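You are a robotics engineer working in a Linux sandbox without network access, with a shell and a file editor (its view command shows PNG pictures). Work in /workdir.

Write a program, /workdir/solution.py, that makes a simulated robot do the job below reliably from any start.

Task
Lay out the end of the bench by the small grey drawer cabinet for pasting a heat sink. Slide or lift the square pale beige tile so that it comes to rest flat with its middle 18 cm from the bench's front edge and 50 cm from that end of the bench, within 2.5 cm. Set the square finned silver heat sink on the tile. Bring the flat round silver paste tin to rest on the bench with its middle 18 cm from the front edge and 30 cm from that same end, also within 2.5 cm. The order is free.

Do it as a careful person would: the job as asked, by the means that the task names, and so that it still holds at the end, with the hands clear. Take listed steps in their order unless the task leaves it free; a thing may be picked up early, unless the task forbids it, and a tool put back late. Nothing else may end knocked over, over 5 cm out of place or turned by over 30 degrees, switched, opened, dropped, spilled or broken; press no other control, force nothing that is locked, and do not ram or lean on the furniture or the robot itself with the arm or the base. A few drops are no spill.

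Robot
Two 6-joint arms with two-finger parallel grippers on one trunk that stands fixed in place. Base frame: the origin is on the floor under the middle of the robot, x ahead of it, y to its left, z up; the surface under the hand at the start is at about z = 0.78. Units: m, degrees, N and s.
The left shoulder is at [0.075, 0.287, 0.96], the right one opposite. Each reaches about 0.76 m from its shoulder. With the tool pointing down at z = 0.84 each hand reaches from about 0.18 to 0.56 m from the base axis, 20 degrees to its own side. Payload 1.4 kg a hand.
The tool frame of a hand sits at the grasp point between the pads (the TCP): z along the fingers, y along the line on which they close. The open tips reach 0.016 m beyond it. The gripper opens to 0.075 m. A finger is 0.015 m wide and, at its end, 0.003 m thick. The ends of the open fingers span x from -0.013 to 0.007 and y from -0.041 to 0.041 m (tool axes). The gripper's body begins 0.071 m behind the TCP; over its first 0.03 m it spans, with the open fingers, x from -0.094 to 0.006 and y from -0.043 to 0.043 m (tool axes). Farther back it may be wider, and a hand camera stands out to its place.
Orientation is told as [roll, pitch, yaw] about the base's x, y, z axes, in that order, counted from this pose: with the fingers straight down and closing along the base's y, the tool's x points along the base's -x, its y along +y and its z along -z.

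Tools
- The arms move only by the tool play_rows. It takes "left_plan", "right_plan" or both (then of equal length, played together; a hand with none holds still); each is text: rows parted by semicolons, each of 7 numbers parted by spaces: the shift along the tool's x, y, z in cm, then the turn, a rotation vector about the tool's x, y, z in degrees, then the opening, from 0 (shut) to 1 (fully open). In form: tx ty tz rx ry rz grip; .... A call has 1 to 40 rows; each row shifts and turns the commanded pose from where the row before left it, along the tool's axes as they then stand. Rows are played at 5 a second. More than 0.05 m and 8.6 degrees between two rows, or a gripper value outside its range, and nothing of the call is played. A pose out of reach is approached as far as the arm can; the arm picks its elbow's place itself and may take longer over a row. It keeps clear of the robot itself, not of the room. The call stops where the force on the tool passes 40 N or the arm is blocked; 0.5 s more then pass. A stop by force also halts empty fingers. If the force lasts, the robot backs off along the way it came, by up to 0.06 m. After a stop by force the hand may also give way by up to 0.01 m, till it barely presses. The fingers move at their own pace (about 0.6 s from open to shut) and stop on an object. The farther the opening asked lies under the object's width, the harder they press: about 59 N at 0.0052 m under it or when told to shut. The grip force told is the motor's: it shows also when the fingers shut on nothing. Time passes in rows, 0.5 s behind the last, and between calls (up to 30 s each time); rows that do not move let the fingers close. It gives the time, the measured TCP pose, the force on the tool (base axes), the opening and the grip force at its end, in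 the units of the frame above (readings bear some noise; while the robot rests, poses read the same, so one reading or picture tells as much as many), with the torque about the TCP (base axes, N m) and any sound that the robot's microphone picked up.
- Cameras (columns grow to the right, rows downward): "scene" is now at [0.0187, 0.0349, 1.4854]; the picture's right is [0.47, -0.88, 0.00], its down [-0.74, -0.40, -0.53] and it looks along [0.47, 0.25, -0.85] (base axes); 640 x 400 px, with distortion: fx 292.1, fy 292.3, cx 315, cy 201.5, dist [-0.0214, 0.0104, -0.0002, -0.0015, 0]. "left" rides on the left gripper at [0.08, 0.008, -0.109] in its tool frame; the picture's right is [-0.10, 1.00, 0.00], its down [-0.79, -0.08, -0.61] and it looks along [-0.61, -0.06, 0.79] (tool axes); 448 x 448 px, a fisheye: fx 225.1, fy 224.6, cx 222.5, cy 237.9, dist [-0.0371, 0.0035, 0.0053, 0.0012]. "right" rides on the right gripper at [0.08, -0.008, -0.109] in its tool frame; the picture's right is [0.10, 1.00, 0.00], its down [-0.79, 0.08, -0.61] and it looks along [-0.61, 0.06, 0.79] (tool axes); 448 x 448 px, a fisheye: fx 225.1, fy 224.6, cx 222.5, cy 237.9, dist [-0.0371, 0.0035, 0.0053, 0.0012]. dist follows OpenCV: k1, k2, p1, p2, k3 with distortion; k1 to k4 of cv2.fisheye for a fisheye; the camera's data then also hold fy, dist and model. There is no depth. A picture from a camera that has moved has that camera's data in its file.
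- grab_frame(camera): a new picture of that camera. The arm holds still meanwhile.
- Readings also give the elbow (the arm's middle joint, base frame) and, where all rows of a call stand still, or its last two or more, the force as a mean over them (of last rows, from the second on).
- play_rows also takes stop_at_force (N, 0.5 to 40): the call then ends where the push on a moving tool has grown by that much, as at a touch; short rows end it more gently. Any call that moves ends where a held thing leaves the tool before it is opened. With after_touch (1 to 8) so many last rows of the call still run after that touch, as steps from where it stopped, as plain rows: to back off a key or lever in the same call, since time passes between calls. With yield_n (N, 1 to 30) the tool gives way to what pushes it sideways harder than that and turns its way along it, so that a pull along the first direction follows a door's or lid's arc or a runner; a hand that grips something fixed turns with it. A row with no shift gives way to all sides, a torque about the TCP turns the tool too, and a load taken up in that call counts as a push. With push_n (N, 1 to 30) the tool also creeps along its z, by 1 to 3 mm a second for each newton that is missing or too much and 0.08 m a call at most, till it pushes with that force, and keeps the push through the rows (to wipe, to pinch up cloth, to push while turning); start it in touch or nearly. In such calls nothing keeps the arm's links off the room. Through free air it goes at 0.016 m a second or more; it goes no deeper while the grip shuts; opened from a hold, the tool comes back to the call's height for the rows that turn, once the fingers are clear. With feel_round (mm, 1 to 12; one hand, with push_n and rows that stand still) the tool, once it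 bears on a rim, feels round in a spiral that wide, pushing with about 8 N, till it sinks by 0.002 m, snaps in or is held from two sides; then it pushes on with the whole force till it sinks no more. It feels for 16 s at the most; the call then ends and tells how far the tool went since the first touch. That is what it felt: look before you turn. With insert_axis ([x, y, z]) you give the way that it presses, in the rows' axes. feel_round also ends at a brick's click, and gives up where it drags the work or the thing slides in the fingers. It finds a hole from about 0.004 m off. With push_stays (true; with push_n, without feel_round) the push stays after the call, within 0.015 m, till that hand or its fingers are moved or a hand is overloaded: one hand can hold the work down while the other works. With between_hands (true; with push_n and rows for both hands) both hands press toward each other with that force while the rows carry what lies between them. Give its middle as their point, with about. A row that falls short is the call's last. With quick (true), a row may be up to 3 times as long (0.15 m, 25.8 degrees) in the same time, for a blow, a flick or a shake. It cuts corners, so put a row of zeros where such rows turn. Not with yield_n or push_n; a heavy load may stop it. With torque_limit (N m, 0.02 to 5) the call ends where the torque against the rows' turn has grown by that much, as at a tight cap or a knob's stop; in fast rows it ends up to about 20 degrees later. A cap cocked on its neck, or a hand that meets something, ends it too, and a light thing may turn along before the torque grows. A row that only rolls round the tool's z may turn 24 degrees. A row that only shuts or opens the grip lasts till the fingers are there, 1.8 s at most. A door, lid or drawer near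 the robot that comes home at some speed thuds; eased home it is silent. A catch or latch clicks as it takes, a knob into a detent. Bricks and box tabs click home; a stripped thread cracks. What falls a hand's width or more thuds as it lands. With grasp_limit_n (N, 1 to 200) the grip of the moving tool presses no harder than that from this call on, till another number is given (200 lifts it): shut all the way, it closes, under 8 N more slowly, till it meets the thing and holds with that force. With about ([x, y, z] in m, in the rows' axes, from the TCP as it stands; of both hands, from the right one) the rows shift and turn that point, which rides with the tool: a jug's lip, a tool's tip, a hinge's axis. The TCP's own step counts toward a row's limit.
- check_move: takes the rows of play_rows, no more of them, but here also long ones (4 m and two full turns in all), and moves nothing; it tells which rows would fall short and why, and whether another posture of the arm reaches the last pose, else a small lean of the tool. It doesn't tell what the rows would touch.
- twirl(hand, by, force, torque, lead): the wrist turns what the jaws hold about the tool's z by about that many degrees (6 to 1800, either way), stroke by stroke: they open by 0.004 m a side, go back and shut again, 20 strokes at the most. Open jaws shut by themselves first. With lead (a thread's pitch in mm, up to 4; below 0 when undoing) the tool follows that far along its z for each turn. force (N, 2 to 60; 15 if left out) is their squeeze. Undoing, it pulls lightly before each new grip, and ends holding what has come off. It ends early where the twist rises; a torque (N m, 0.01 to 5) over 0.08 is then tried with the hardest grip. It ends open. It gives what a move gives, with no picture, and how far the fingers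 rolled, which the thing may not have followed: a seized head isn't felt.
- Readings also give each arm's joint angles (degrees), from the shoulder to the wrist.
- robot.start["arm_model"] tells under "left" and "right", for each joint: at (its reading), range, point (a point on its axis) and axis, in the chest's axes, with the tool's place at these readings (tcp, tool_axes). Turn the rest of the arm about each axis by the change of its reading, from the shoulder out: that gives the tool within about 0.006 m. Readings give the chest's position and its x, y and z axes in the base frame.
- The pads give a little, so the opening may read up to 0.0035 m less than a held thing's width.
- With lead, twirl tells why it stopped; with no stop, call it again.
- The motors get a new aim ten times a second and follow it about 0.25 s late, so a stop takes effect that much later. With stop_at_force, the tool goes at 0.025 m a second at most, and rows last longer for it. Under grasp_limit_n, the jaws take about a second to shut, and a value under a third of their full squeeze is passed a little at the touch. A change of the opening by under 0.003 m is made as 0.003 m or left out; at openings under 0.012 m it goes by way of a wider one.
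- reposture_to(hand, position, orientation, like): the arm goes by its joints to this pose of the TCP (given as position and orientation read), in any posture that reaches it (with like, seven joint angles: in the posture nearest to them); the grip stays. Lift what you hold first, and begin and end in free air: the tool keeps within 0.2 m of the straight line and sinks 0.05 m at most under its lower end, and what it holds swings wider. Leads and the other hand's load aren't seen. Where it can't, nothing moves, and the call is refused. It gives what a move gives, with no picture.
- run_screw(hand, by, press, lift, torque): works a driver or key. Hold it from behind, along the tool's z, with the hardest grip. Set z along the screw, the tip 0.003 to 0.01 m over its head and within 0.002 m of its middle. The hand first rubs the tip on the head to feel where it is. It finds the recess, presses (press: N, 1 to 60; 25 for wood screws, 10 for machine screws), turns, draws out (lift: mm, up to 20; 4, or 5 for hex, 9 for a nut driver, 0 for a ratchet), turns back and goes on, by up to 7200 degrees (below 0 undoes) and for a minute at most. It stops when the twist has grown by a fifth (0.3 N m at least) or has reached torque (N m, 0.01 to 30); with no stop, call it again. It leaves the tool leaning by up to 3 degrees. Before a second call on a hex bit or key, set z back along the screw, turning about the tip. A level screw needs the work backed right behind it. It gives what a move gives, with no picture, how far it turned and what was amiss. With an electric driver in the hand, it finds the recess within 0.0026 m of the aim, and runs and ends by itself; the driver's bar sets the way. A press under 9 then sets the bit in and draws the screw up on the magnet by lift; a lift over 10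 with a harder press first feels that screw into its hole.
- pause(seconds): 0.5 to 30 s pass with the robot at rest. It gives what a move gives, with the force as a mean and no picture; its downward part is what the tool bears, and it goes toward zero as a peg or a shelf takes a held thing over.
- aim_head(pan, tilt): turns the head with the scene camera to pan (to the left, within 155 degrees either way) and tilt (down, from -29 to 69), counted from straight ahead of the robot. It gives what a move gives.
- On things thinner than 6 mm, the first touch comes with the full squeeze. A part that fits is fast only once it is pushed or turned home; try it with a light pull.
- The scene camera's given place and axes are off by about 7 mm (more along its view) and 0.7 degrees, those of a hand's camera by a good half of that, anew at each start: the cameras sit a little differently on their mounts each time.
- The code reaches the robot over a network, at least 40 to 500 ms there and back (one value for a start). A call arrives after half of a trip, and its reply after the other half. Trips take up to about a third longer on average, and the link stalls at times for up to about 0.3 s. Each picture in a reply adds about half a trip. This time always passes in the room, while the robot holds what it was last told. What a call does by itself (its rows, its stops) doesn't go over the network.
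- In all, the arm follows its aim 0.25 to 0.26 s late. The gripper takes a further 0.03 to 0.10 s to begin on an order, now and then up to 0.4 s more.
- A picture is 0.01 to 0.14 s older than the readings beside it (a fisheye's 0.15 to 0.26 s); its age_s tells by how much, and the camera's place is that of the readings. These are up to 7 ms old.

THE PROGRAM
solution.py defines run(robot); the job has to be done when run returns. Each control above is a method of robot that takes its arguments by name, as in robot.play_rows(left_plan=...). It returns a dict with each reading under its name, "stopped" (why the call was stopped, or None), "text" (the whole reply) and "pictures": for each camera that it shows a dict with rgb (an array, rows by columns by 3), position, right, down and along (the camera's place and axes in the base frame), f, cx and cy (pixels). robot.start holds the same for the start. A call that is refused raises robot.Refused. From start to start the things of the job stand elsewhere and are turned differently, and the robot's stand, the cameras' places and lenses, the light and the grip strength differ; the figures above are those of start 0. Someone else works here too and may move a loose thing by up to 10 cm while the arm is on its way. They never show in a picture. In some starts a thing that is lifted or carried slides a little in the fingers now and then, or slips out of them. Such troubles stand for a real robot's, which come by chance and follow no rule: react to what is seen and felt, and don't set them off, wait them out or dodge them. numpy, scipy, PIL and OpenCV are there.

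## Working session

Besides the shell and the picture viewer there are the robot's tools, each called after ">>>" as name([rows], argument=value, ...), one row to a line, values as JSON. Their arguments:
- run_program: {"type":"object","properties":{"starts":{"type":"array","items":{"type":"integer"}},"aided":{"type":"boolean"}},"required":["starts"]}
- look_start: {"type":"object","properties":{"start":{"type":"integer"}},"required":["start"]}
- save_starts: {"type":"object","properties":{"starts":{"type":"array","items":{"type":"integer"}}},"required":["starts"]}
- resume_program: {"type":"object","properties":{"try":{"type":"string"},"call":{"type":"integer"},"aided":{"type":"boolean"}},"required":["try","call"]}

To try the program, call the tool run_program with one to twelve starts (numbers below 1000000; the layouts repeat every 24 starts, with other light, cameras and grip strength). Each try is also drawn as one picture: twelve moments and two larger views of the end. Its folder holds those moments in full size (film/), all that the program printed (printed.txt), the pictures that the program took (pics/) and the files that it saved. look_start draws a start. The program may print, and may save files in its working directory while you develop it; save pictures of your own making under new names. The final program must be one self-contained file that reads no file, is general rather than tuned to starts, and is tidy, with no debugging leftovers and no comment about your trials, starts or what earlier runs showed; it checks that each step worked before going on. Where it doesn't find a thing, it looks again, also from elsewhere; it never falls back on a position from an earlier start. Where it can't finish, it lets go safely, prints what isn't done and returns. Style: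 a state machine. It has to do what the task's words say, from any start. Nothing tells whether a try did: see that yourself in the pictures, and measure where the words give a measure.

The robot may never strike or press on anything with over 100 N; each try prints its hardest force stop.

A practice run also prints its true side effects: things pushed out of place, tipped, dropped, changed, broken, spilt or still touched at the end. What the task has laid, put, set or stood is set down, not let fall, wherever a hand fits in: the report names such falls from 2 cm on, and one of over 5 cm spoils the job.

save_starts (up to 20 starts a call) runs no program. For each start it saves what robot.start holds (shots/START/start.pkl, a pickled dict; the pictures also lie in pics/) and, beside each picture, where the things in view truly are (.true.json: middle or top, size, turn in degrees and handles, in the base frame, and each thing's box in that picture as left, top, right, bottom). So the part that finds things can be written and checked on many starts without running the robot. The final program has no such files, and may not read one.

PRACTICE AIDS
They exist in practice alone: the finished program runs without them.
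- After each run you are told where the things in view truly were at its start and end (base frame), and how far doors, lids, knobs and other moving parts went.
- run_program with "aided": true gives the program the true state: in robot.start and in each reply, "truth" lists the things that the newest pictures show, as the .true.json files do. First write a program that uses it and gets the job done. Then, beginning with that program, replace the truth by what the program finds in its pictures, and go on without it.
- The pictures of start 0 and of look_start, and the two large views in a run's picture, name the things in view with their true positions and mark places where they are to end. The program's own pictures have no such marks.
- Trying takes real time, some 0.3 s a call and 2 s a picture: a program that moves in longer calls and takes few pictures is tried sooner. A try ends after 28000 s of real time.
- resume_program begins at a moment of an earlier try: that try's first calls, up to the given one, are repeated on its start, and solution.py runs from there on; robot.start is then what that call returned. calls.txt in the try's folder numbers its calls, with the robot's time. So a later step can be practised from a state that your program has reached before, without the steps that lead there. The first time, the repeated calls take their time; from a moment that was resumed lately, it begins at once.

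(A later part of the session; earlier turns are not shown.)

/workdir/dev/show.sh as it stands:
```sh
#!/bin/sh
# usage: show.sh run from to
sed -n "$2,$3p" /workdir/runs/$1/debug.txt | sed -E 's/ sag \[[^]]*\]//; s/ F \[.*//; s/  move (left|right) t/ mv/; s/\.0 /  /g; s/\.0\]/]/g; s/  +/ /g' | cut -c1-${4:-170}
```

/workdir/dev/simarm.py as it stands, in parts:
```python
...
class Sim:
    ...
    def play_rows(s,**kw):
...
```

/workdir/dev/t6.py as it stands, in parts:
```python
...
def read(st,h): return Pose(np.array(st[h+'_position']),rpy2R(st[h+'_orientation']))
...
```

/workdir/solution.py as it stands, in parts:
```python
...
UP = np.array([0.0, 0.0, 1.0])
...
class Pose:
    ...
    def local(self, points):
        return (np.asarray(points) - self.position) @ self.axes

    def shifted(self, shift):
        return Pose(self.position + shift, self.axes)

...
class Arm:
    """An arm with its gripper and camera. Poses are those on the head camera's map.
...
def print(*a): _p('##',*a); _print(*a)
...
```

>>> run_program(starts=[24,25,26,29,30,31], aided=true)

```text
start 24: the program ran to its end; ended at 302 s after 184 calls; force stops 0; side effects: none; picture: runs/013_start24/film.png
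truly, at the start (base frame, m): ceramic tile middle [0.49, -0.008, 0.784], turned -57.0 degrees; repair bench middle [0.934, -1.06, 0.39], turned 180.0 degrees; spare heat sink middle [0.527, 0.193, 0.791], turned 118.0 degrees; thermal paste tin middle [0.622, 0.111, 0.789], turned 130.0 degrees; second left small parts cabinet drawer middle [0.655, 0.22, 0.955], slid to 0.0 (shut 0.0, open 0.125); job card middle [0.625, -0.11, 0.78], turned -99.0 degrees; top left small parts cabinet drawer middle [0.655, 0.22, 1.028], slid to 0.0 (shut 0.0, open 0.125); third left small parts cabinet drawer middle [0.655, 0.22, 0.882], slid to 0.0 (shut 0.0, open 0.125); grey block battery middle [0.605, -0.288, 0.803], turned -172.0 degrees; bottom left small parts cabinet drawer middle [0.655, 0.22, 0.809], slid to 0.0 (shut 0.0, open 0.125); button board middle [0.68, -0.22, 0.786], turned -163.0 degrees
truly, at the end (base frame, m): ceramic tile middle [0.469, -0.186, 0.784], turned -75.0 degrees; repair bench middle [0.934, -1.06, 0.39], turned 180.0 degrees; spare heat sink middle [0.468, -0.186, 0.799], turned 103.0 degrees; thermal paste tin middle [0.465, 0.007, 0.789], turned 123.0 degrees
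truly, parts that move: second left small parts cabinet drawer slides from 0 (shut) to 125 (open) mm: 0 at the start, 0 to 0 on the way, 0 at the end; top left small parts cabinet drawer slides from 0 (shut) to 125 (open) mm: 0 at the start, 0 to 0 on the way, 0 at the end; third left small parts cabinet drawer slides from 0 (shut) to 125 (open) mm: 0 at the start, 0 to 0 on the way, 0 at the end; bottom left small parts cabinet drawer slides from 0 (shut) to 125 (open) mm: 0 at the start, 0 to 0 on the way, 0 at the end; third second small parts cabinet drawer slides from 0 (shut) to 125 (open) mm: 0 at the start, 0 to 0 on the way, 0 at the end; bottom second small parts cabinet drawer slides from 0 (shut) to 125 (open) mm: 0 at the start, 0 to 0 on the way, 0 at the end; second second small parts cabinet drawer slides from 0 (shut) to 125 (open) mm: 0 at the start, 0 to 0 on the way, 0 at the end; top second small parts cabinet drawer slides from 0 (shut) to 125 (open) mm: 0 at the start, 0 to 0 on the way, 0 at the end
RESULT tile 4 tin 6 sink 1 z799 steps 7

start 25: the program ran to its end; ended at 122 s after 79 calls; force stops 0; side effects: none; picture: runs/013_start25/film.png
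truly, at the start (base frame, m): ceramic tile middle [0.342, -0.006, 0.784], turned 139.0 degrees; repair bench middle [0.884, -1.06, 0.39], turned 180.0 degrees; spare heat sink middle [0.415, 0.141, 0.791], turned 122.0 degrees; thermal paste tin middle [0.475, 0.046, 0.789], turned -55.0 degrees; grey block battery middle [0.555, -0.288, 0.803], turned -172.0 degrees; job card middle [0.575, -0.11, 0.78], turned -99.0 degrees; second left small parts cabinet drawer middle [0.605, 0.22, 0.955], slid to 0.0 (shut 0.0, open 0.125); top left small parts cabinet drawer middle [0.605, 0.22, 1.028], slid to 0.0 (shut 0.0, open 0.125); spare capacitor middle [0.61, 0.181, 0.872], turned 171.0 degrees; third left small parts cabinet drawer middle [0.605, 0.22, 0.882], slid to 0.0 (shut 0.0, open 0.125); button board middle [0.63, -0.22, 0.786], turned -163.0 degrees; purple block battery middle [0.618, -0.338, 0.803], turned 142.0 degrees; bottom left small parts cabinet drawer middle [0.605, 0.22, 0.809], slid to 0.0 (shut 0.0, open 0.125); green block battery middle [0.655, -0.295, 0.803], turned -155.0 degrees; paste spreader middle [0.6, -0.42, 0.784], turned 156.0 degrees; ink pad middle [0.69, -0.12, 0.785], turned -167.0 degrees
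truly, at the end (base frame, m): ceramic tile middle [0.413, -0.192, 0.784], turned 147.0 degrees; repair bench middle [0.884, -1.06, 0.39], turned 180.0 degrees; spare heat sink middle [0.407, -0.199, 0.799], turned 145.0 degrees; thermal paste tin middle [0.422, 0.007, 0.789], turned -54.0 degrees; top left small parts cabinet drawer middle [0.605, 0.22, 1.028], slid to 0.0 (shut 0.0, open 0.125); grey block battery middle [0.555, -0.288, 0.803], turned -172.0 degrees; second left small parts cabinet drawer middle [0.605, 0.22, 0.955], slid to 0.0 (shut 0.0, open 0.125); third left small parts cabinet drawer middle [0.605, 0.22, 0.882], slid to 0.0 (shut 0.0, open 0.125)
truly, parts that move: second left small parts cabinet drawer slides from 0 (shut) to 125 (open) mm: 0 at the start, 0 to 0 on the way, 0 at the end; top left small parts cabinet drawer slides from 0 (shut) to 125 (open) mm: 0 at the start, 0 to 0 on the way, 0 at the end; third left small parts cabinet drawer slides from 0 (shut) to 125 (open) mm: 0 at the start, 0 to 0 on the way, 0 at the end; bottom left small parts cabinet drawer slides from 0 (shut) to 125 (open) mm: 0 at the start, 0 to 0 on the way, 0 at the end; third second small parts cabinet drawer slides from 0 (shut) to 125 (open) mm: 0 at the start, 0 to 0 on the way, 0 at the end; bottom second small parts cabinet drawer slides from 0 (shut) to 125 (open) mm: 0 at the start, 0 to 0 on the way, 0 at the end; second second small parts cabinet drawer slides from 0 (shut) to 125 (open) mm: 0 at the start, 0 to 0 on the way, 0 at the end; test key slides from 0 (shut) to 2 (open) mm: -0 at the start, -0 to -0 on the way, -0 at the end
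RESULT tile 7 tin 4 sink 9 z799 steps 3

start 26: the program ran to its end; ended at 157 s after 91 calls; force stops 0; side effects: none; picture: runs/013_start26/film.png
truly, at the start (base frame, m): ceramic tile middle [0.405, 0.049, 0.784], turned -117.0 degrees; repair bench middle [0.934, -1.01, 0.39], turned 180.0 degrees; spare heat sink middle [0.54, 0.194, 0.791], turned -116.0 degrees; thermal paste tin middle [0.575, 0.101, 0.789], turned -106.0 degrees; top left small parts cabinet drawer middle [0.655, 0.27, 1.028], slid to 0.0 (shut 0.0, open 0.125); second left small parts cabinet drawer middle [0.655, 0.27, 0.955], slid to 0.0 (shut 0.0, open 0.125); job card middle [0.625, -0.06, 0.78], turned -99.0 degrees; third left small parts cabinet drawer middle [0.655, 0.27, 0.882], slid to 0.0 (shut 0.0, open 0.125); grey block battery middle [0.605, -0.238, 0.803], turned -172.0 degrees; bottom left small parts cabinet drawer middle [0.655, 0.27, 0.809], slid to 0.0 (shut 0.0, open 0.125)
truly, at the end (base frame, m): ceramic tile middle [0.469, -0.127, 0.784], turned -107.0 degrees; repair bench middle [0.934, -1.01, 0.39], turned 180.0 degrees; spare heat sink middle [0.465, -0.126, 0.799], turned -111.0 degrees; thermal paste tin middle [0.465, 0.06, 0.789], turned -106.0 degrees
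truly, parts that move: top left small parts cabinet drawer slides from 0 (shut) to 125 (open) mm: 0 at the start, 0 to 0 on the way, 0 at the end; second left small parts cabinet drawer slides from 0 (shut) to 125 (open) mm: 0 at the start, 0 to 0 on the way, 0 at the end; third left small parts cabinet drawer slides from 0 (shut) to 125 (open) mm: 0 at the start, 0 to 0 on the way, 0 at the end; bottom left small parts cabinet drawer slides from 0 (shut) to 125 (open) mm: 0 at the start, 0 to 0 on the way, 0 at the end; third second small parts cabinet drawer slides from 0 (shut) to 125 (open) mm: 0 at the start, 0 to 0 on the way, 0 at the end; bottom second small parts cabinet drawer slides from 0 (shut) to 125 (open) mm: 0 at the start, 0 to 0 on the way, 0 at the end; second second small parts cabinet drawer slides from 0 (shut) to 125 (open) mm: 0 at the start, 0 to 0 on the way, 0 at the end; top second small parts cabinet drawer slides from 0 (shut) to 125 (open) mm: 0 at the start, 0 to 0 on the way, 0 at the end
Trouble in approach: the tile seems to have been moved
RESULT tile 13 tin 5 sink 4 z799 steps 4

start 29: the program ran to its end; ended at 204 s after 100 calls; force stops 0; side effects: none; picture: runs/013_start29/film.png
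truly, at the start (base frame, m): ceramic tile middle [0.346, 0.067, 0.784], turned 26.0 degrees; repair bench middle [0.884, -1.01, 0.39], turned 180.0 degrees; spare heat sink middle [0.493, 0.281, 0.791], turned -70.0 degrees; thermal paste tin middle [0.475, 0.166, 0.789], turned 19.0 degrees; second left small parts cabinet drawer middle [0.605, 0.27, 0.955], slid to 0.0 (shut 0.0, open 0.125); top left small parts cabinet drawer middle [0.605, 0.27, 1.028], slid to 0.0 (shut 0.0, open 0.125); third left small parts cabinet drawer middle [0.605, 0.27, 0.882], slid to 0.0 (shut 0.0, open 0.125); bottom left small parts cabinet drawer middle [0.605, 0.27, 0.809], slid to 0.0 (shut 0.0, open 0.125); job card middle [0.575, -0.06, 0.78], turned -99.0 degrees; grey block battery middle [0.555, -0.238, 0.803], turned -172.0 degrees; second second small parts cabinet drawer middle [0.702, 0.27, 0.955], slid to 0.0 (shut 0.0, open 0.125); top second small parts cabinet drawer middle [0.702, 0.27, 1.028], slid to 0.0 (shut 0.0, open 0.125); third second small parts cabinet drawer middle [0.702, 0.27, 0.882], slid to 0.0 (shut 0.0, open 0.125); bottom second small parts cabinet drawer middle [0.702, 0.27, 0.809], slid to 0.0 (shut 0.0, open 0.125); button board middle [0.63, -0.17, 0.786], turned -163.0 degrees
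truly, at the end (base frame, m): ceramic tile middle [0.42, -0.138, 0.784], turned 20.0 degrees; repair bench middle [0.884, -1.01, 0.39], turned 180.0 degrees; spare heat sink middle [0.418, -0.139, 0.799], turned -161.0 degrees; thermal paste tin middle [0.421, 0.055, 0.789], turned 24.0 degrees; top left small parts cabinet drawer middle [0.605, 0.27, 1.028], slid to 0.0 (shut 0.0, open 0.125); second left small parts cabinet drawer middle [0.605, 0.27, 0.955], slid to 0.0 (shut 0.0, open 0.125); third left small parts cabinet drawer middle [0.605, 0.27, 0.882], slid to 0.0 (shut 0.0, open 0.125); grey block battery middle [0.555, -0.238, 0.803], turned -172.0 degrees; spare capacitor middle [0.61, 0.231, 0.872], turned 171.0 degrees
truly, parts that move: second left small parts cabinet drawer slides from 0 (shut) to 125 (open) mm: 0 at the start, 0 to 0 on the way, 0 at the end; top left small parts cabinet drawer slides from 0 (shut) to 125 (open) mm: 0 at the start, 0 to 0 on the way, 0 at the end; third left small parts cabinet drawer slides from 0 (shut) to 125 (open) mm: 0 at the start, 0 to 0 on the way, 0 at the end; bottom left small parts cabinet drawer slides from 0 (shut) to 125 (open) mm: 0 at the start, 0 to 0 on the way, 0 at the end; second second small parts cabinet drawer slides from 0 (shut) to 125 (open) mm: 0 at the start, 0 to 0 on the way, 0 at the end; top second small parts cabinet drawer slides from 0 (shut) to 125 (open) mm: 0 at the start, 0 to 0 on the way, 0 at the end; third second small parts cabinet drawer slides from 0 (shut) to 125 (open) mm: 0 at the start, 0 to 0 on the way, 0 at the end; bottom second small parts cabinet drawer slides from 0 (shut) to 125 (open) mm: 0 at the start, 0 to 0 on the way, 0 at the end
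Trouble in approach: the heat sink seems to have been moved
Trouble in approach: the paste tin seems to have been moved
RESULT tile 2 tin 5 sink 2 z799 steps 5

start 30: the program ran to its end; ended at 628 s after 336 calls; force stops 0; side effects: none; picture: runs/013_start30/film.png
truly, at the start (base frame, m): ceramic tile middle [0.291, -0.044, 0.784], turned -76.0 degrees; repair bench middle [0.884, -1.06, 0.39], turned 180.0 degrees; spare heat sink middle [0.501, 0.207, 0.791], turned -98.0 degrees; thermal paste tin middle [0.542, 0.03, 0.789], turned 9.0 degrees; second left small parts cabinet drawer middle [0.605, 0.22, 0.955], slid to 0.0 (shut 0.0, open 0.125); top left small parts cabinet drawer middle [0.605, 0.22, 1.028], slid to 0.0 (shut 0.0, open 0.125); third left small parts cabinet drawer middle [0.605, 0.22, 0.882], slid to 0.0 (shut 0.0, open 0.125); bottom left small parts cabinet drawer middle [0.605, 0.22, 0.809], slid to 0.0 (shut 0.0, open 0.125); job card middle [0.575, -0.11, 0.78], turned -99.0 degrees; grey block battery middle [0.555, -0.288, 0.803], turned -172.0 degrees; button board middle [0.63, -0.22, 0.786], turned -163.0 degrees; second second small parts cabinet drawer middle [0.702, 0.22, 0.955], slid to 0.0 (shut 0.0, open 0.125); top second small parts cabinet drawer middle [0.702, 0.22, 1.028], slid to 0.0 (shut 0.0, open 0.125); third second small parts cabinet drawer middle [0.702, 0.22, 0.882], slid to 0.0 (shut 0.0, open 0.125); purple block battery middle [0.618, -0.338, 0.803], turned 142.0 degrees; bottom second small parts cabinet drawer middle [0.702, 0.22, 0.809], slid to 0.0 (shut 0.0, open 0.125)
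truly, at the end (base frame, m): ceramic tile middle [0.291, -0.044, 0.784], turned -76.0 degrees; repair bench middle [0.884, -1.06, 0.39], turned 180.0 degrees; spare heat sink middle [0.501, 0.207, 0.791], turned -98.0 degrees; thermal paste tin middle [0.542, 0.03, 0.789], turned 9.0 degrees; grey block battery middle [0.555, -0.288, 0.803], turned -172.0 degrees; top left small parts cabinet drawer middle [0.605, 0.22, 1.028], slid to 0.0 (shut 0.0, open 0.125); second left small parts cabinet drawer middle [0.605, 0.22, 0.955], slid to 0.0 (shut 0.0, open 0.125); third left small parts cabinet drawer middle [0.605, 0.22, 0.882], slid to 0.0 (shut 0.0, open 0.125)
truly, parts that move: second left small parts cabinet drawer slides from 0 (shut) to 125 (open) mm: 0 at the start, 0 to 0 on the way, 0 at the end; top left small parts cabinet drawer slides from 0 (shut) to 125 (open) mm: 0 at the start, 0 to 0 on the way, 0 at the end; third left small parts cabinet drawer slides from 0 (shut) to 125 (open) mm: 0 at the start, 0 to 0 on the way, 0 at the end; bottom left small parts cabinet drawer slides from 0 (shut) to 125 (open) mm: 0 at the start, 0 to 0 on the way, 0 at the end; second second small parts cabinet drawer slides from 0 (shut) to 125 (open) mm: 0 at the start, 0 to 0 on the way, 0 at the end; top second small parts cabinet drawer slides from 0 (shut) to 125 (open) mm: 0 at the start, 0 to 0 on the way, 0 at the end; third second small parts cabinet drawer slides from 0 (shut) to 125 (open) mm: 0 at the start, 0 to 0 on the way, 0 at the end; bottom second small parts cabinet drawer slides from 0 (shut) to 125 (open) mm: 0 at the start, 0 to 0 on the way, 0 at the end
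Trouble in approach: the fingers met something on the way down
Trouble in approach: the fingers met something on the way down
Trouble in approach: the fingers met something on the way down
Trouble in approach: the fingers met something on the way down
Trouble in approach: the fingers met something on the way down
Trouble in approach: the fingers met something on the way down
Trouble in approach: the fingers met something on the way down
Trouble in approach: the fingers met something on the way down
Trouble in approach: the fingers met something on the way down
Trouble in approach: the fingers met something on the way down
Trouble in approach: the tile seems to have been moved
Trouble in approach: the fingers met something on the way down
Trouble in approach: the fingers met something on the way down
Trouble in approach: the fingers met something on the way down
Trouble in approach: the fingers met something on the way down
Trouble in approach: the fingers met something on the way down
Trouble in approach: the fingers met something on the way down
Trouble in approach: the fingers met something on the way down
Trouble in approach: the fingers met something on the way down
Trouble in approach: the fingers met something on the way down
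Not done: the tile is 19.5 cm from its place
Not done: the heat sink is 33.0 cm from its place
Not done: the paste tin is 12.9 cm from its place
RESULT tile 195 tin 124 sink 327 z791 steps 20

start 31: the program ran to its end; ended at 170 s after 109 calls; force stops 0; side effects: none; picture: runs/013_start31/film.png
truly, at the start (base frame, m): ceramic tile middle [0.407, 0.058, 0.784], turned 60.0 degrees; repair bench middle [0.884, -1.06, 0.39], turned 180.0 degrees; spare heat sink middle [0.485, 0.196, 0.791], turned -25.0 degrees; thermal paste tin middle [0.532, 0.043, 0.789], turned 78.0 degrees; second left small parts cabinet drawer middle [0.605, 0.22, 0.955], slid to 0.0 (shut 0.0, open 0.125); top left small parts cabinet drawer middle [0.605, 0.22, 1.028], slid to 0.0 (shut 0.0, open 0.125); third left small parts cabinet drawer middle [0.605, 0.22, 0.882], slid to 0.0 (shut 0.0, open 0.125); bottom left small parts cabinet drawer middle [0.605, 0.22, 0.809], slid to 0.0 (shut 0.0, open 0.125); job card middle [0.575, -0.11, 0.78], turned -99.0 degrees; second second small parts cabinet drawer middle [0.702, 0.22, 0.955], slid to 0.0 (shut 0.0, open 0.125); grey block battery middle [0.555, -0.288, 0.803], turned -172.0 degrees; top second small parts cabinet drawer middle [0.702, 0.22, 1.028], slid to 0.0 (shut 0.0, open 0.125); third second small parts cabinet drawer middle [0.702, 0.22, 0.882], slid to 0.0 (shut 0.0, open 0.125); bottom second small parts cabinet drawer middle [0.702, 0.22, 0.809], slid to 0.0 (shut 0.0, open 0.125); button board middle [0.63, -0.22, 0.786], turned -163.0 degrees; purple block battery middle [0.618, -0.338, 0.803], turned 142.0 degrees
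truly, at the end (base frame, m): ceramic tile middle [0.416, -0.186, 0.784], turned 55.0 degrees; repair bench middle [0.884, -1.06, 0.39], turned 180.0 degrees; spare heat sink middle [0.416, -0.189, 0.799], turned -37.0 degrees; thermal paste tin middle [0.417, 0.011, 0.789], turned 78.0 degrees; top left small parts cabinet drawer middle [0.605, 0.22, 1.028], slid to 0.0 (shut 0.0, open 0.125); grey block battery middle [0.555, -0.288, 0.803], turned -172.0 degrees; second left small parts cabinet drawer middle [0.605, 0.22, 0.955], slid to 0.0 (shut 0.0, open 0.125); third left small parts cabinet drawer middle [0.605, 0.22, 0.882], slid to 0.0 (shut 0.0, open 0.125)
truly, parts that move: second left small parts cabinet drawer slides from 0 (shut) to 125 (open) mm: 0 at the start, 0 to 0 on the way, 0 at the end; top left small parts cabinet drawer slides from 0 (shut) to 125 (open) mm: 0 at the start, 0 to 0 on the way, 0 at the end; third left small parts cabinet drawer slides from 0 (shut) to 125 (open) mm: 0 at the start, 0 to 0 on the way, 0 at the end; bottom left small parts cabinet drawer slides from 0 (shut) to 125 (open) mm: 0 at the start, 0 to 0 on the way, 0 at the end; second second small parts cabinet drawer slides from 0 (shut) to 125 (open) mm: 0 at the start, 0 to 0 on the way, 0 at the end; top second small parts cabinet drawer slides from 0 (shut) to 125 (open) mm: 0 at the start, 0 to 0 on the way, 0 at the end; third second small parts cabinet drawer slides from 0 (shut) to 125 (open) mm: 0 at the start, 0 to 0 on the way, 0 at the end; bottom second small parts cabinet drawer slides from 0 (shut) to 125 (open) mm: 0 at the start, 0 to 0 on the way, 0 at the end
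Trouble in push: the tile doesn't follow the fingers
Trouble in approach: the paste tin seems to have been moved
RESULT tile 6 tin 3 sink 3 z799 steps 5
```

```bash
cd /workdir/dev; ./show.sh 013_start30 1 34 210 | grep -v "^SURVEY\|^CHOOSE" | sed -E 's/ (tile|sink|tin) \[[^]]*\] y-?[0-9]+ t[0-9]+//g'; grep "move" ../runs/013_start30/debug.txt | sed -n '1,3p' | cut -c1-250
```

```text
 pic 0 scene call 4
 world [249.5 306.9] ang 0.2 [318 164] heat sink [513.3 206.6] uw[263.5 101.2] y83 f0 m1.00 paste tin [557.8 28.9] uw[307.3 279.1] y0 f0 m1.00 tile [302.5 -46.7] uw[51.8 353.8] y14 f0 m1.00
 plan Push tile right yaw 131 tilt -0 lean 0 -> [431.3 -192.5] [180 500]
APPROACH t 8.9 call 4
 pic 1 right call 6
 correct by [8.7 7.3 3] [1.2 -4 0.2] shift [8.7 7.3 3] [-2.5 -3.3 0.2] tipz 60.0
 mv 18.6 to [265.5 -4.7 819.5] err [2 1.8 1.1] [0.5 -0.3 -0.1] tipz 24.6 op 75.1 sp 78
 pic 2 right call 8
 correct by [0.5 0.7 -1.6] [-0 0 0.2] shift [9.2 7.9 1.3] [-2.5 -3.3 0.4] tipz 22.9
 mv 20.3 to [265.5 -4.7 799.5] err [0.5 1.5 11.6] [0.2 -0.1 0.2] tipz 15.1 op 75.1 sp 81
## Trouble in approach: the fingers met something on the way down
WITHDRAW t 20.3 call 9
 mv 23.3 to [266.2 -3.7 846] err [1.8 1.7 11.3] [0.1 -0.1 -0.1] tipz 61.3 op 75.1 sp 61
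 pic 3 scene call 14
 world [249.5 306.9] ang 0.2 [316 164] heat sink [513.3 206.7] uw[263.4 101.2] y83 f0 m1.00 paste tin [558 28.9] uw[307.5 279.2] y0 f0 m1.00 tile [302.5 -46.6] uw[51.8 353.7] y14 f0 m1.00
 plan Push tile right yaw 131 tilt -0 lean 0 -> [431.3 -192.4] [180 500]
APPROACH t 30.1 call 14
 pic 4 right call 16
 correct by [-0.3 -0.4 1.1] [-0 -0.2 -0.2] shift [9 7.6 2.4] [-2.7 -3.4 0.3] tipz 63.9
 mv 39.7 to [265.5 -4.7 819.5] err [-0.6 -2.5 2.1] [0.2 -0.2 -0] tipz 25.6 op 75.1 sp 78
 mv 40.8 to [265.5 -4.7 819.5] err [0 -0.8 0.9] [-0.2 -0 -0.1] tipz 24.5 op 75.1 sp 77
 pic 5 right call 19
 correct by [0.2 0.5 -1.5] [-0 0 0.2] shift [9.2 8 0.9] [-2.7 -3.4 0.4] tipz 22.9
 mv 42.5 to [265.5 -4.7 799.5] err [-0.3 -0.7 12.7] [-0.1 -0.1 0.1] tipz 16.2 op 75.1 sp 80
## Trouble in approach: the fingers met something on the way down
WITHDRAW t 42.5 call 20
 mv 45.5 to [266.2 -5.2 845.9] err [2.2 1.6 23.2] [-0.1 0.1 -0.1] tipz 73.2 op 75.1 sp 54
 pic 6 scene call 25
  move right t 18.6 to [265.5 -4.7 819.5] err [2.0 1.8 1.1] [0.5 -0.3 -0.1] tipz 24.6 sag [-0.0 0.3 -0.3 0.2 0.1 -0.1] op 75.1 sp 78 F [-0.7, -3.0, 1.1]
  move right t 20.3 to [265.5 -4.7 799.5] err [0.5 1.5 11.6] [0.2 -0.1 0.2] tipz 15.1 sag [0.0 1.3 0.4 -1.2 0.1 -0.2] op 75.1 sp 81 F [-0.5, -3.8, 1.9]
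  move right t 23.3 to [266.2 -3.7 846.0] err [1.8 1.7 11.3] [0.1 -0.1 -0.1] tipz 61.3 sag [-0.1 0.4 1.3 -1.7 -0.0 -0.0] op 75.1 sp 61 F [1.0, 0.7, -2.1]
```

```bash
cd /workdir/runs/013_start30; sed -n 8,10p calls.txt | cut -c1-300; ls film | head -20; cat > /workdir/dev/exp1.py <<'E'
def run(robot):
    arm=Arm(robot,'right')
    print(arm.read.position)
    for dz in (0.005,0.01,0.02):
        p=arm.read.shifted(-UP*dz); row=[*100*arm.read.local(p.position),0,0,0,1]
        r=robot.check_move(right_plan=' '.join('%.3f'%v for v in row)); print(dz,r['text'][-400:], [k for k in r])
    r=robot.play_rows(right_plan='0 0 0.7 0 0 0 1; 0 0 0.7 0 0 0 1; 0 0 0.7 0 0 0 1; 0 0 0 0 0 0 1'); print(r['text'])
E
cd /workdir; cat src/*.py dev/exp1.py > solution.py
```

```text
8 18.8 s grab_frame
9 20.3 s play_rows
10 21.6 s play_rows
00_0s.png
01_30s.png
02_75s.png
03_111s.png
04_160s.png
05_222s.png
06_314s.png
07_379s.png
08_424s.png
09_492s.png
10_562s.png
11_628s.png
```

>>> resume_program(try="013_start30", call=7)

```text
start 30: the program crashed; ended at 19 s after 0 calls; force stops 0; side effects: none; picture: runs/014_start30/film.png
truly, at the start (base frame, m): ceramic tile middle [0.291, -0.044, 0.784], turned -76.0 degrees; repair bench middle [0.884, -1.06, 0.39], turned 180.0 degrees; spare heat sink middle [0.501, 0.207, 0.791], turned -98.0 degrees; thermal paste tin middle [0.542, 0.03, 0.789], turned 9.0 degrees; second left small parts cabinet drawer middle [0.605, 0.22, 0.955], slid to 0.0 (shut 0.0, open 0.125); top left small parts cabinet drawer middle [0.605, 0.22, 1.028], slid to 0.0 (shut 0.0, open 0.125); third left small parts cabinet drawer middle [0.605, 0.22, 0.882], slid to 0.0 (shut 0.0, open 0.125); bottom left small parts cabinet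 drawer middle [0.605, 0.22, 0.809], slid to 0.0 (shut 0.0, open 0.125); job card middle [0.575, -0.11, 0.78], turned -99.0 degrees; grey block battery middle [0.555, -0.288, 0.803], turned -172.0 degrees; button board middle [0.63, -0.22, 0.786], turned -163.0 degrees; second second small parts cabinet drawer middle [0.702, 0.22, 0.955], slid to 0.0 (shut 0.0, open 0.125); top second small parts cabinet drawer middle [0.702, 0.22, 1.028], slid to 0.0 (shut 0.0, open 0.125); third second small parts cabinet drawer middle [0.702, 0.22, 0.882], slid to 0.0 (shut 0.0, open 0.125); purple block battery middle [0.618, -0.338, 0.803], turned 142.0 degrees; bottom second small parts cabinet drawer middle [0.702, 0.22, 0.809], slid to 0.0 (shut 0.0, open 0.125)
truly, at the end (base frame, m): ceramic tile middle [0.291, -0.044, 0.784], turned -76.0 degrees; repair bench middle [0.884, -1.06, 0.39], turned 180.0 degrees; spare heat sink middle [0.501, 0.207, 0.791], turned -98.0 degrees; thermal paste tin middle [0.542, 0.03, 0.789], turned 9.0 degrees; job card middle [0.575, -0.11, 0.78], turned -99.0 degrees; bottom left small parts cabinet drawer middle [0.605, 0.22, 0.809], slid to 0.0 (shut 0.0, open 0.125); grey block battery middle [0.555, -0.288, 0.803], turned -172.0 degrees; third left small parts cabinet drawer middle [0.605, 0.22, 0.882], slid to 0.0 (shut 0.0, open 0.125); top left small parts cabinet drawer middle [0.605, 0.22, 1.028], slid to 0.0 (shut 0.0, open 0.125); second left small parts cabinet drawer middle [0.605, 0.22, 0.955], slid to 0.0 (shut 0.0, open 0.125); button board middle [0.63, -0.22, 0.786], turned -163.0 degrees
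truly, parts that move: second left small parts cabinet drawer slides from 0 (shut) to 125 (open) mm: 0 at the start, 0 to 0 on the way, 0 at the end; top left small parts cabinet drawer slides from 0 (shut) to 125 (open) mm: 0 at the start, 0 to 0 on the way, 0 at the end; third left small parts cabinet drawer slides from 0 (shut) to 125 (open) mm: 0 at the start, 0 to 0 on the way, 0 at the end; bottom left small parts cabinet drawer slides from 0 (shut) to 125 (open) mm: 0 at the start, 0 to 0 on the way, 0 at the end; second second small parts cabinet drawer slides from 0 (shut) to 125 (open) mm: 0 at the start, 0 to 0 on the way, 0 at the end; top second small parts cabinet drawer slides from 0 (shut) to 125 (open) mm: 0 at the start, 0 to 0 on the way, 0 at the end; third second small parts cabinet drawer slides from 0 (shut) to 125 (open) mm: 0 at the start, 0 to 0 on the way, 0 at the end; bottom second small parts cabinet drawer slides from 0 (shut) to 125 (open) mm: 0 at the start, 0 to 0 on the way, 0 at the end
Traceback (most recent call last):
  File "solution.py", line 1572, in run
    arm=Arm(robot,'right')
  File "solution.py", line 1155, in __init__
    self.eye.view(robot.start["pictures"][hand], self.read, self.opening)
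                  ~~~~~~~~~~~~~~~~~~~~~~~^^^^^^
KeyError: 'right'
```

```bash
cd /workdir; cat > dev/exp1.py <<'E'
def run(robot):
    import json
    print([k for k in robot.start if k not in('text',)], robot.start['right_position'])
    for dz in (0.5,1,1.5,2,3):
        r=robot.check_move(right_plan='0 0 %g 0 0 0 1'%dz); print(dz,r['text'][-330:], {k:v for k,v in r.items() if k not in ('text','pictures')})
    r=robot.play_rows(right_plan='0 0 0.7 0 0 0 1; 0 0 0.7 0 0 0 1; 0 0 0.7 0 0 0 1; 0 0 0 0 0 0 1'); print(r['text'][-900:])
E
cp dev/exp1.py solution.py
```

```text
(no output)
```

>>> resume_program(try="013_start30", call=7)

```text
start 30: the program ran to its end; ended at 21 s after 6 calls; force stops 0; side effects: none; picture: runs/015_start30/film.png
truly, at the start (base frame, m): ceramic tile middle [0.291, -0.044, 0.784], turned -76.0 degrees; repair bench middle [0.884, -1.06, 0.39], turned 180.0 degrees; spare heat sink middle [0.501, 0.207, 0.791], turned -98.0 degrees; thermal paste tin middle [0.542, 0.03, 0.789], turned 9.0 degrees; second left small parts cabinet drawer middle [0.605, 0.22, 0.955], slid to 0.0 (shut 0.0, open 0.125); top left small parts cabinet drawer middle [0.605, 0.22, 1.028], slid to 0.0 (shut 0.0, open 0.125); third left small parts cabinet drawer middle [0.605, 0.22, 0.882], slid to 0.0 (shut 0.0, open 0.125); bottom left small parts cabinet drawer middle [0.605, 0.22, 0.809], slid to 0.0 (shut 0.0, open 0.125); job card middle [0.575, -0.11, 0.78], turned -99.0 degrees; grey block battery middle [0.555, -0.288, 0.803], turned -172.0 degrees; button board middle [0.63, -0.22, 0.786], turned -163.0 degrees; second second small parts cabinet drawer middle [0.702, 0.22, 0.955], slid to 0.0 (shut 0.0, open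 0.125); top second small parts cabinet drawer middle [0.702, 0.22, 1.028], slid to 0.0 (shut 0.0, open 0.125); third second small parts cabinet drawer middle [0.702, 0.22, 0.882], slid to 0.0 (shut 0.0, open 0.125); purple block battery middle [0.618, -0.338, 0.803], turned 142.0 degrees; bottom second small parts cabinet drawer middle [0.702, 0.22, 0.809], slid to 0.0 (shut 0.0, open 0.125)
truly, at the end (base frame, m): ceramic tile middle [0.291, -0.044, 0.784], turned -76.0 degrees; repair bench middle [0.884, -1.06, 0.39], turned 180.0 degrees; spare heat sink middle [0.501, 0.207, 0.791], turned -98.0 degrees; thermal paste tin middle [0.542, 0.03, 0.789], turned 9.0 degrees; job card middle [0.575, -0.11, 0.78], turned -99.0 degrees; bottom left small parts cabinet drawer middle [0.605, 0.22, 0.809], slid to 0.0 (shut 0.0, open 0.125); third left small parts cabinet drawer middle [0.605, 0.22, 0.882], slid to 0.0 (shut 0.0, open 0.125); grey block battery middle [0.555, -0.288, 0.803], turned -172.0 degrees; top left small parts cabinet drawer middle [0.605, 0.22, 1.028], slid to 0.0 (shut 0.0, open 0.125); second left small parts cabinet drawer middle [0.605, 0.22, 0.955], slid to 0.0 (shut 0.0, open 0.125); button board middle [0.63, -0.22, 0.786], turned -163.0 degrees
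truly, parts that move: second left small parts cabinet drawer slides from 0 (shut) to 125 (open) mm: 0 at the start, 0 to 0 on the way, 0 at the end; top left small parts cabinet drawer slides from 0 (shut) to 125 (open) mm: 0 at the start, 0 to 0 on the way, 0 at the end; third left small parts cabinet drawer slides from 0 (shut) to 125 (open) mm: 0 at the start, 0 to 0 on the way, 0 at the end; bottom left small parts cabinet drawer slides from 0 (shut) to 125 (open) mm: 0 at the start, 0 to 0 on the way, 0 at the end; second second small parts cabinet drawer slides from 0 (shut) to 125 (open) mm: 0 at the start, 0 to 0 on the way, 0 at the end; top second small parts cabinet drawer slides from 0 (shut) to 125 (open) mm: 0 at the start, 0 to 0 on the way, 0 at the end; third second small parts cabinet drawer slides from 0 (shut) to 125 (open) mm: 0 at the start, 0 to 0 on the way, 0 at the end; bottom second small parts cabinet drawer slides from 0 (shut) to 125 (open) mm: 0 at the start, 0 to 0 on the way, 0 at the end
ow is in reach {'stopped': None, 'every row is in reach': ''}
1.5 right hand would fall short: row 1 (row 1: the arm would meet the robot's body; short by 0.005 m and 0.0 degrees; no clear posture reaches the last pose from here; it does with the tool turned by [-10.0, 11.0, 0.0] degrees about the base axes) {'stopped': None, 'right hand would fall short': "row 1 (row 1: the arm would meet the robot's body; short by 0.005 m and 0.0 degrees; no clear posture reaches the last pose from here; it does with the tool turned by [-10.0, 11.0, 0.0] degrees about the base axes)"}
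2 right hand would fall short: row 1 (row 1: the arm would meet the robot's body; short by 0.01 m and 0.0 degrees; no clear posture reaches the last pose from here; it does with the tool turned by [-10.0, 11.0, 0.0] degrees about the base axes) {'stopped': None, 'right hand would fall short': "row 1 (row 1: the arm would meet the robot's body; short by 0.01 m and 0.0 degrees; no clear posture reaches the last pose from here; it does with the tool turned by [-10.0, 11.0, 0.0] degrees about the base axes)"}
3 right hand would fall short: row 1 (row 1: the arm would meet the robot's body; short by 0.02 m and 0.0 degrees; no clear posture reaches the last pose from here; it does with the tool turned by [-10.0, 11.0, 0.0] degrees about the base axes) {'stopped': None, 'right hand would fall short': "row 1 (row 1: the arm would meet the robot's body; short by 0.02 m and 0.0 degrees; no clear posture reaches the last pose from here; it does with the tool turned by [-10.0, 11.0, 0.0] degrees about the base axes)"}
 0.3809, 1.0194]
left_orientation: [0.4, 0.3, 0.2]
left_wrist_force: [2.2, 0.1, 0.2]
left_wrist_torque: [0.1, -0.02, 0.05]
left_opening: 0.0751
left_grip_force: 0.1
left_joint angles: [-21.4, -10.8, 0.0, 105.4, 85.5, 90.5, -21.2]
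left_elbow: [0.0321, 0.289, 1.219]
right_position: [0.2597, -0.0067, 0.8083]
right_orientation: [3.0, -1.5, 131.2]
right_wrist_force: [-1.6, -3.1, 1.0]
right_wrist_torque: [0.04, 0.02, 0.05]
right_opening: 0.0751
right_grip_force: 0.1
right_joint angles: [61.3, 32.8, 0.0, 102.6, 46.9, 87.6, -69.9]
right_elbow: [0.138, -0.1571, 1.1821]
right hand out of reach, approached as far as the arm can: row 2 (row 2: the arm would meet the robot's body; short by 0.004 m and 0.0 degrees)
right joints allow a turn about the tool's z of: [200.0, 0.0]
chest position: [0.0, 0.0001, 0.96]
chest axes: [[1.0, 0.0, 0.0], [0.0, 1.0, 0.0], [0.0, 0.0, 1.0]]
head pan, tilt: [5.1, 60.1]
```

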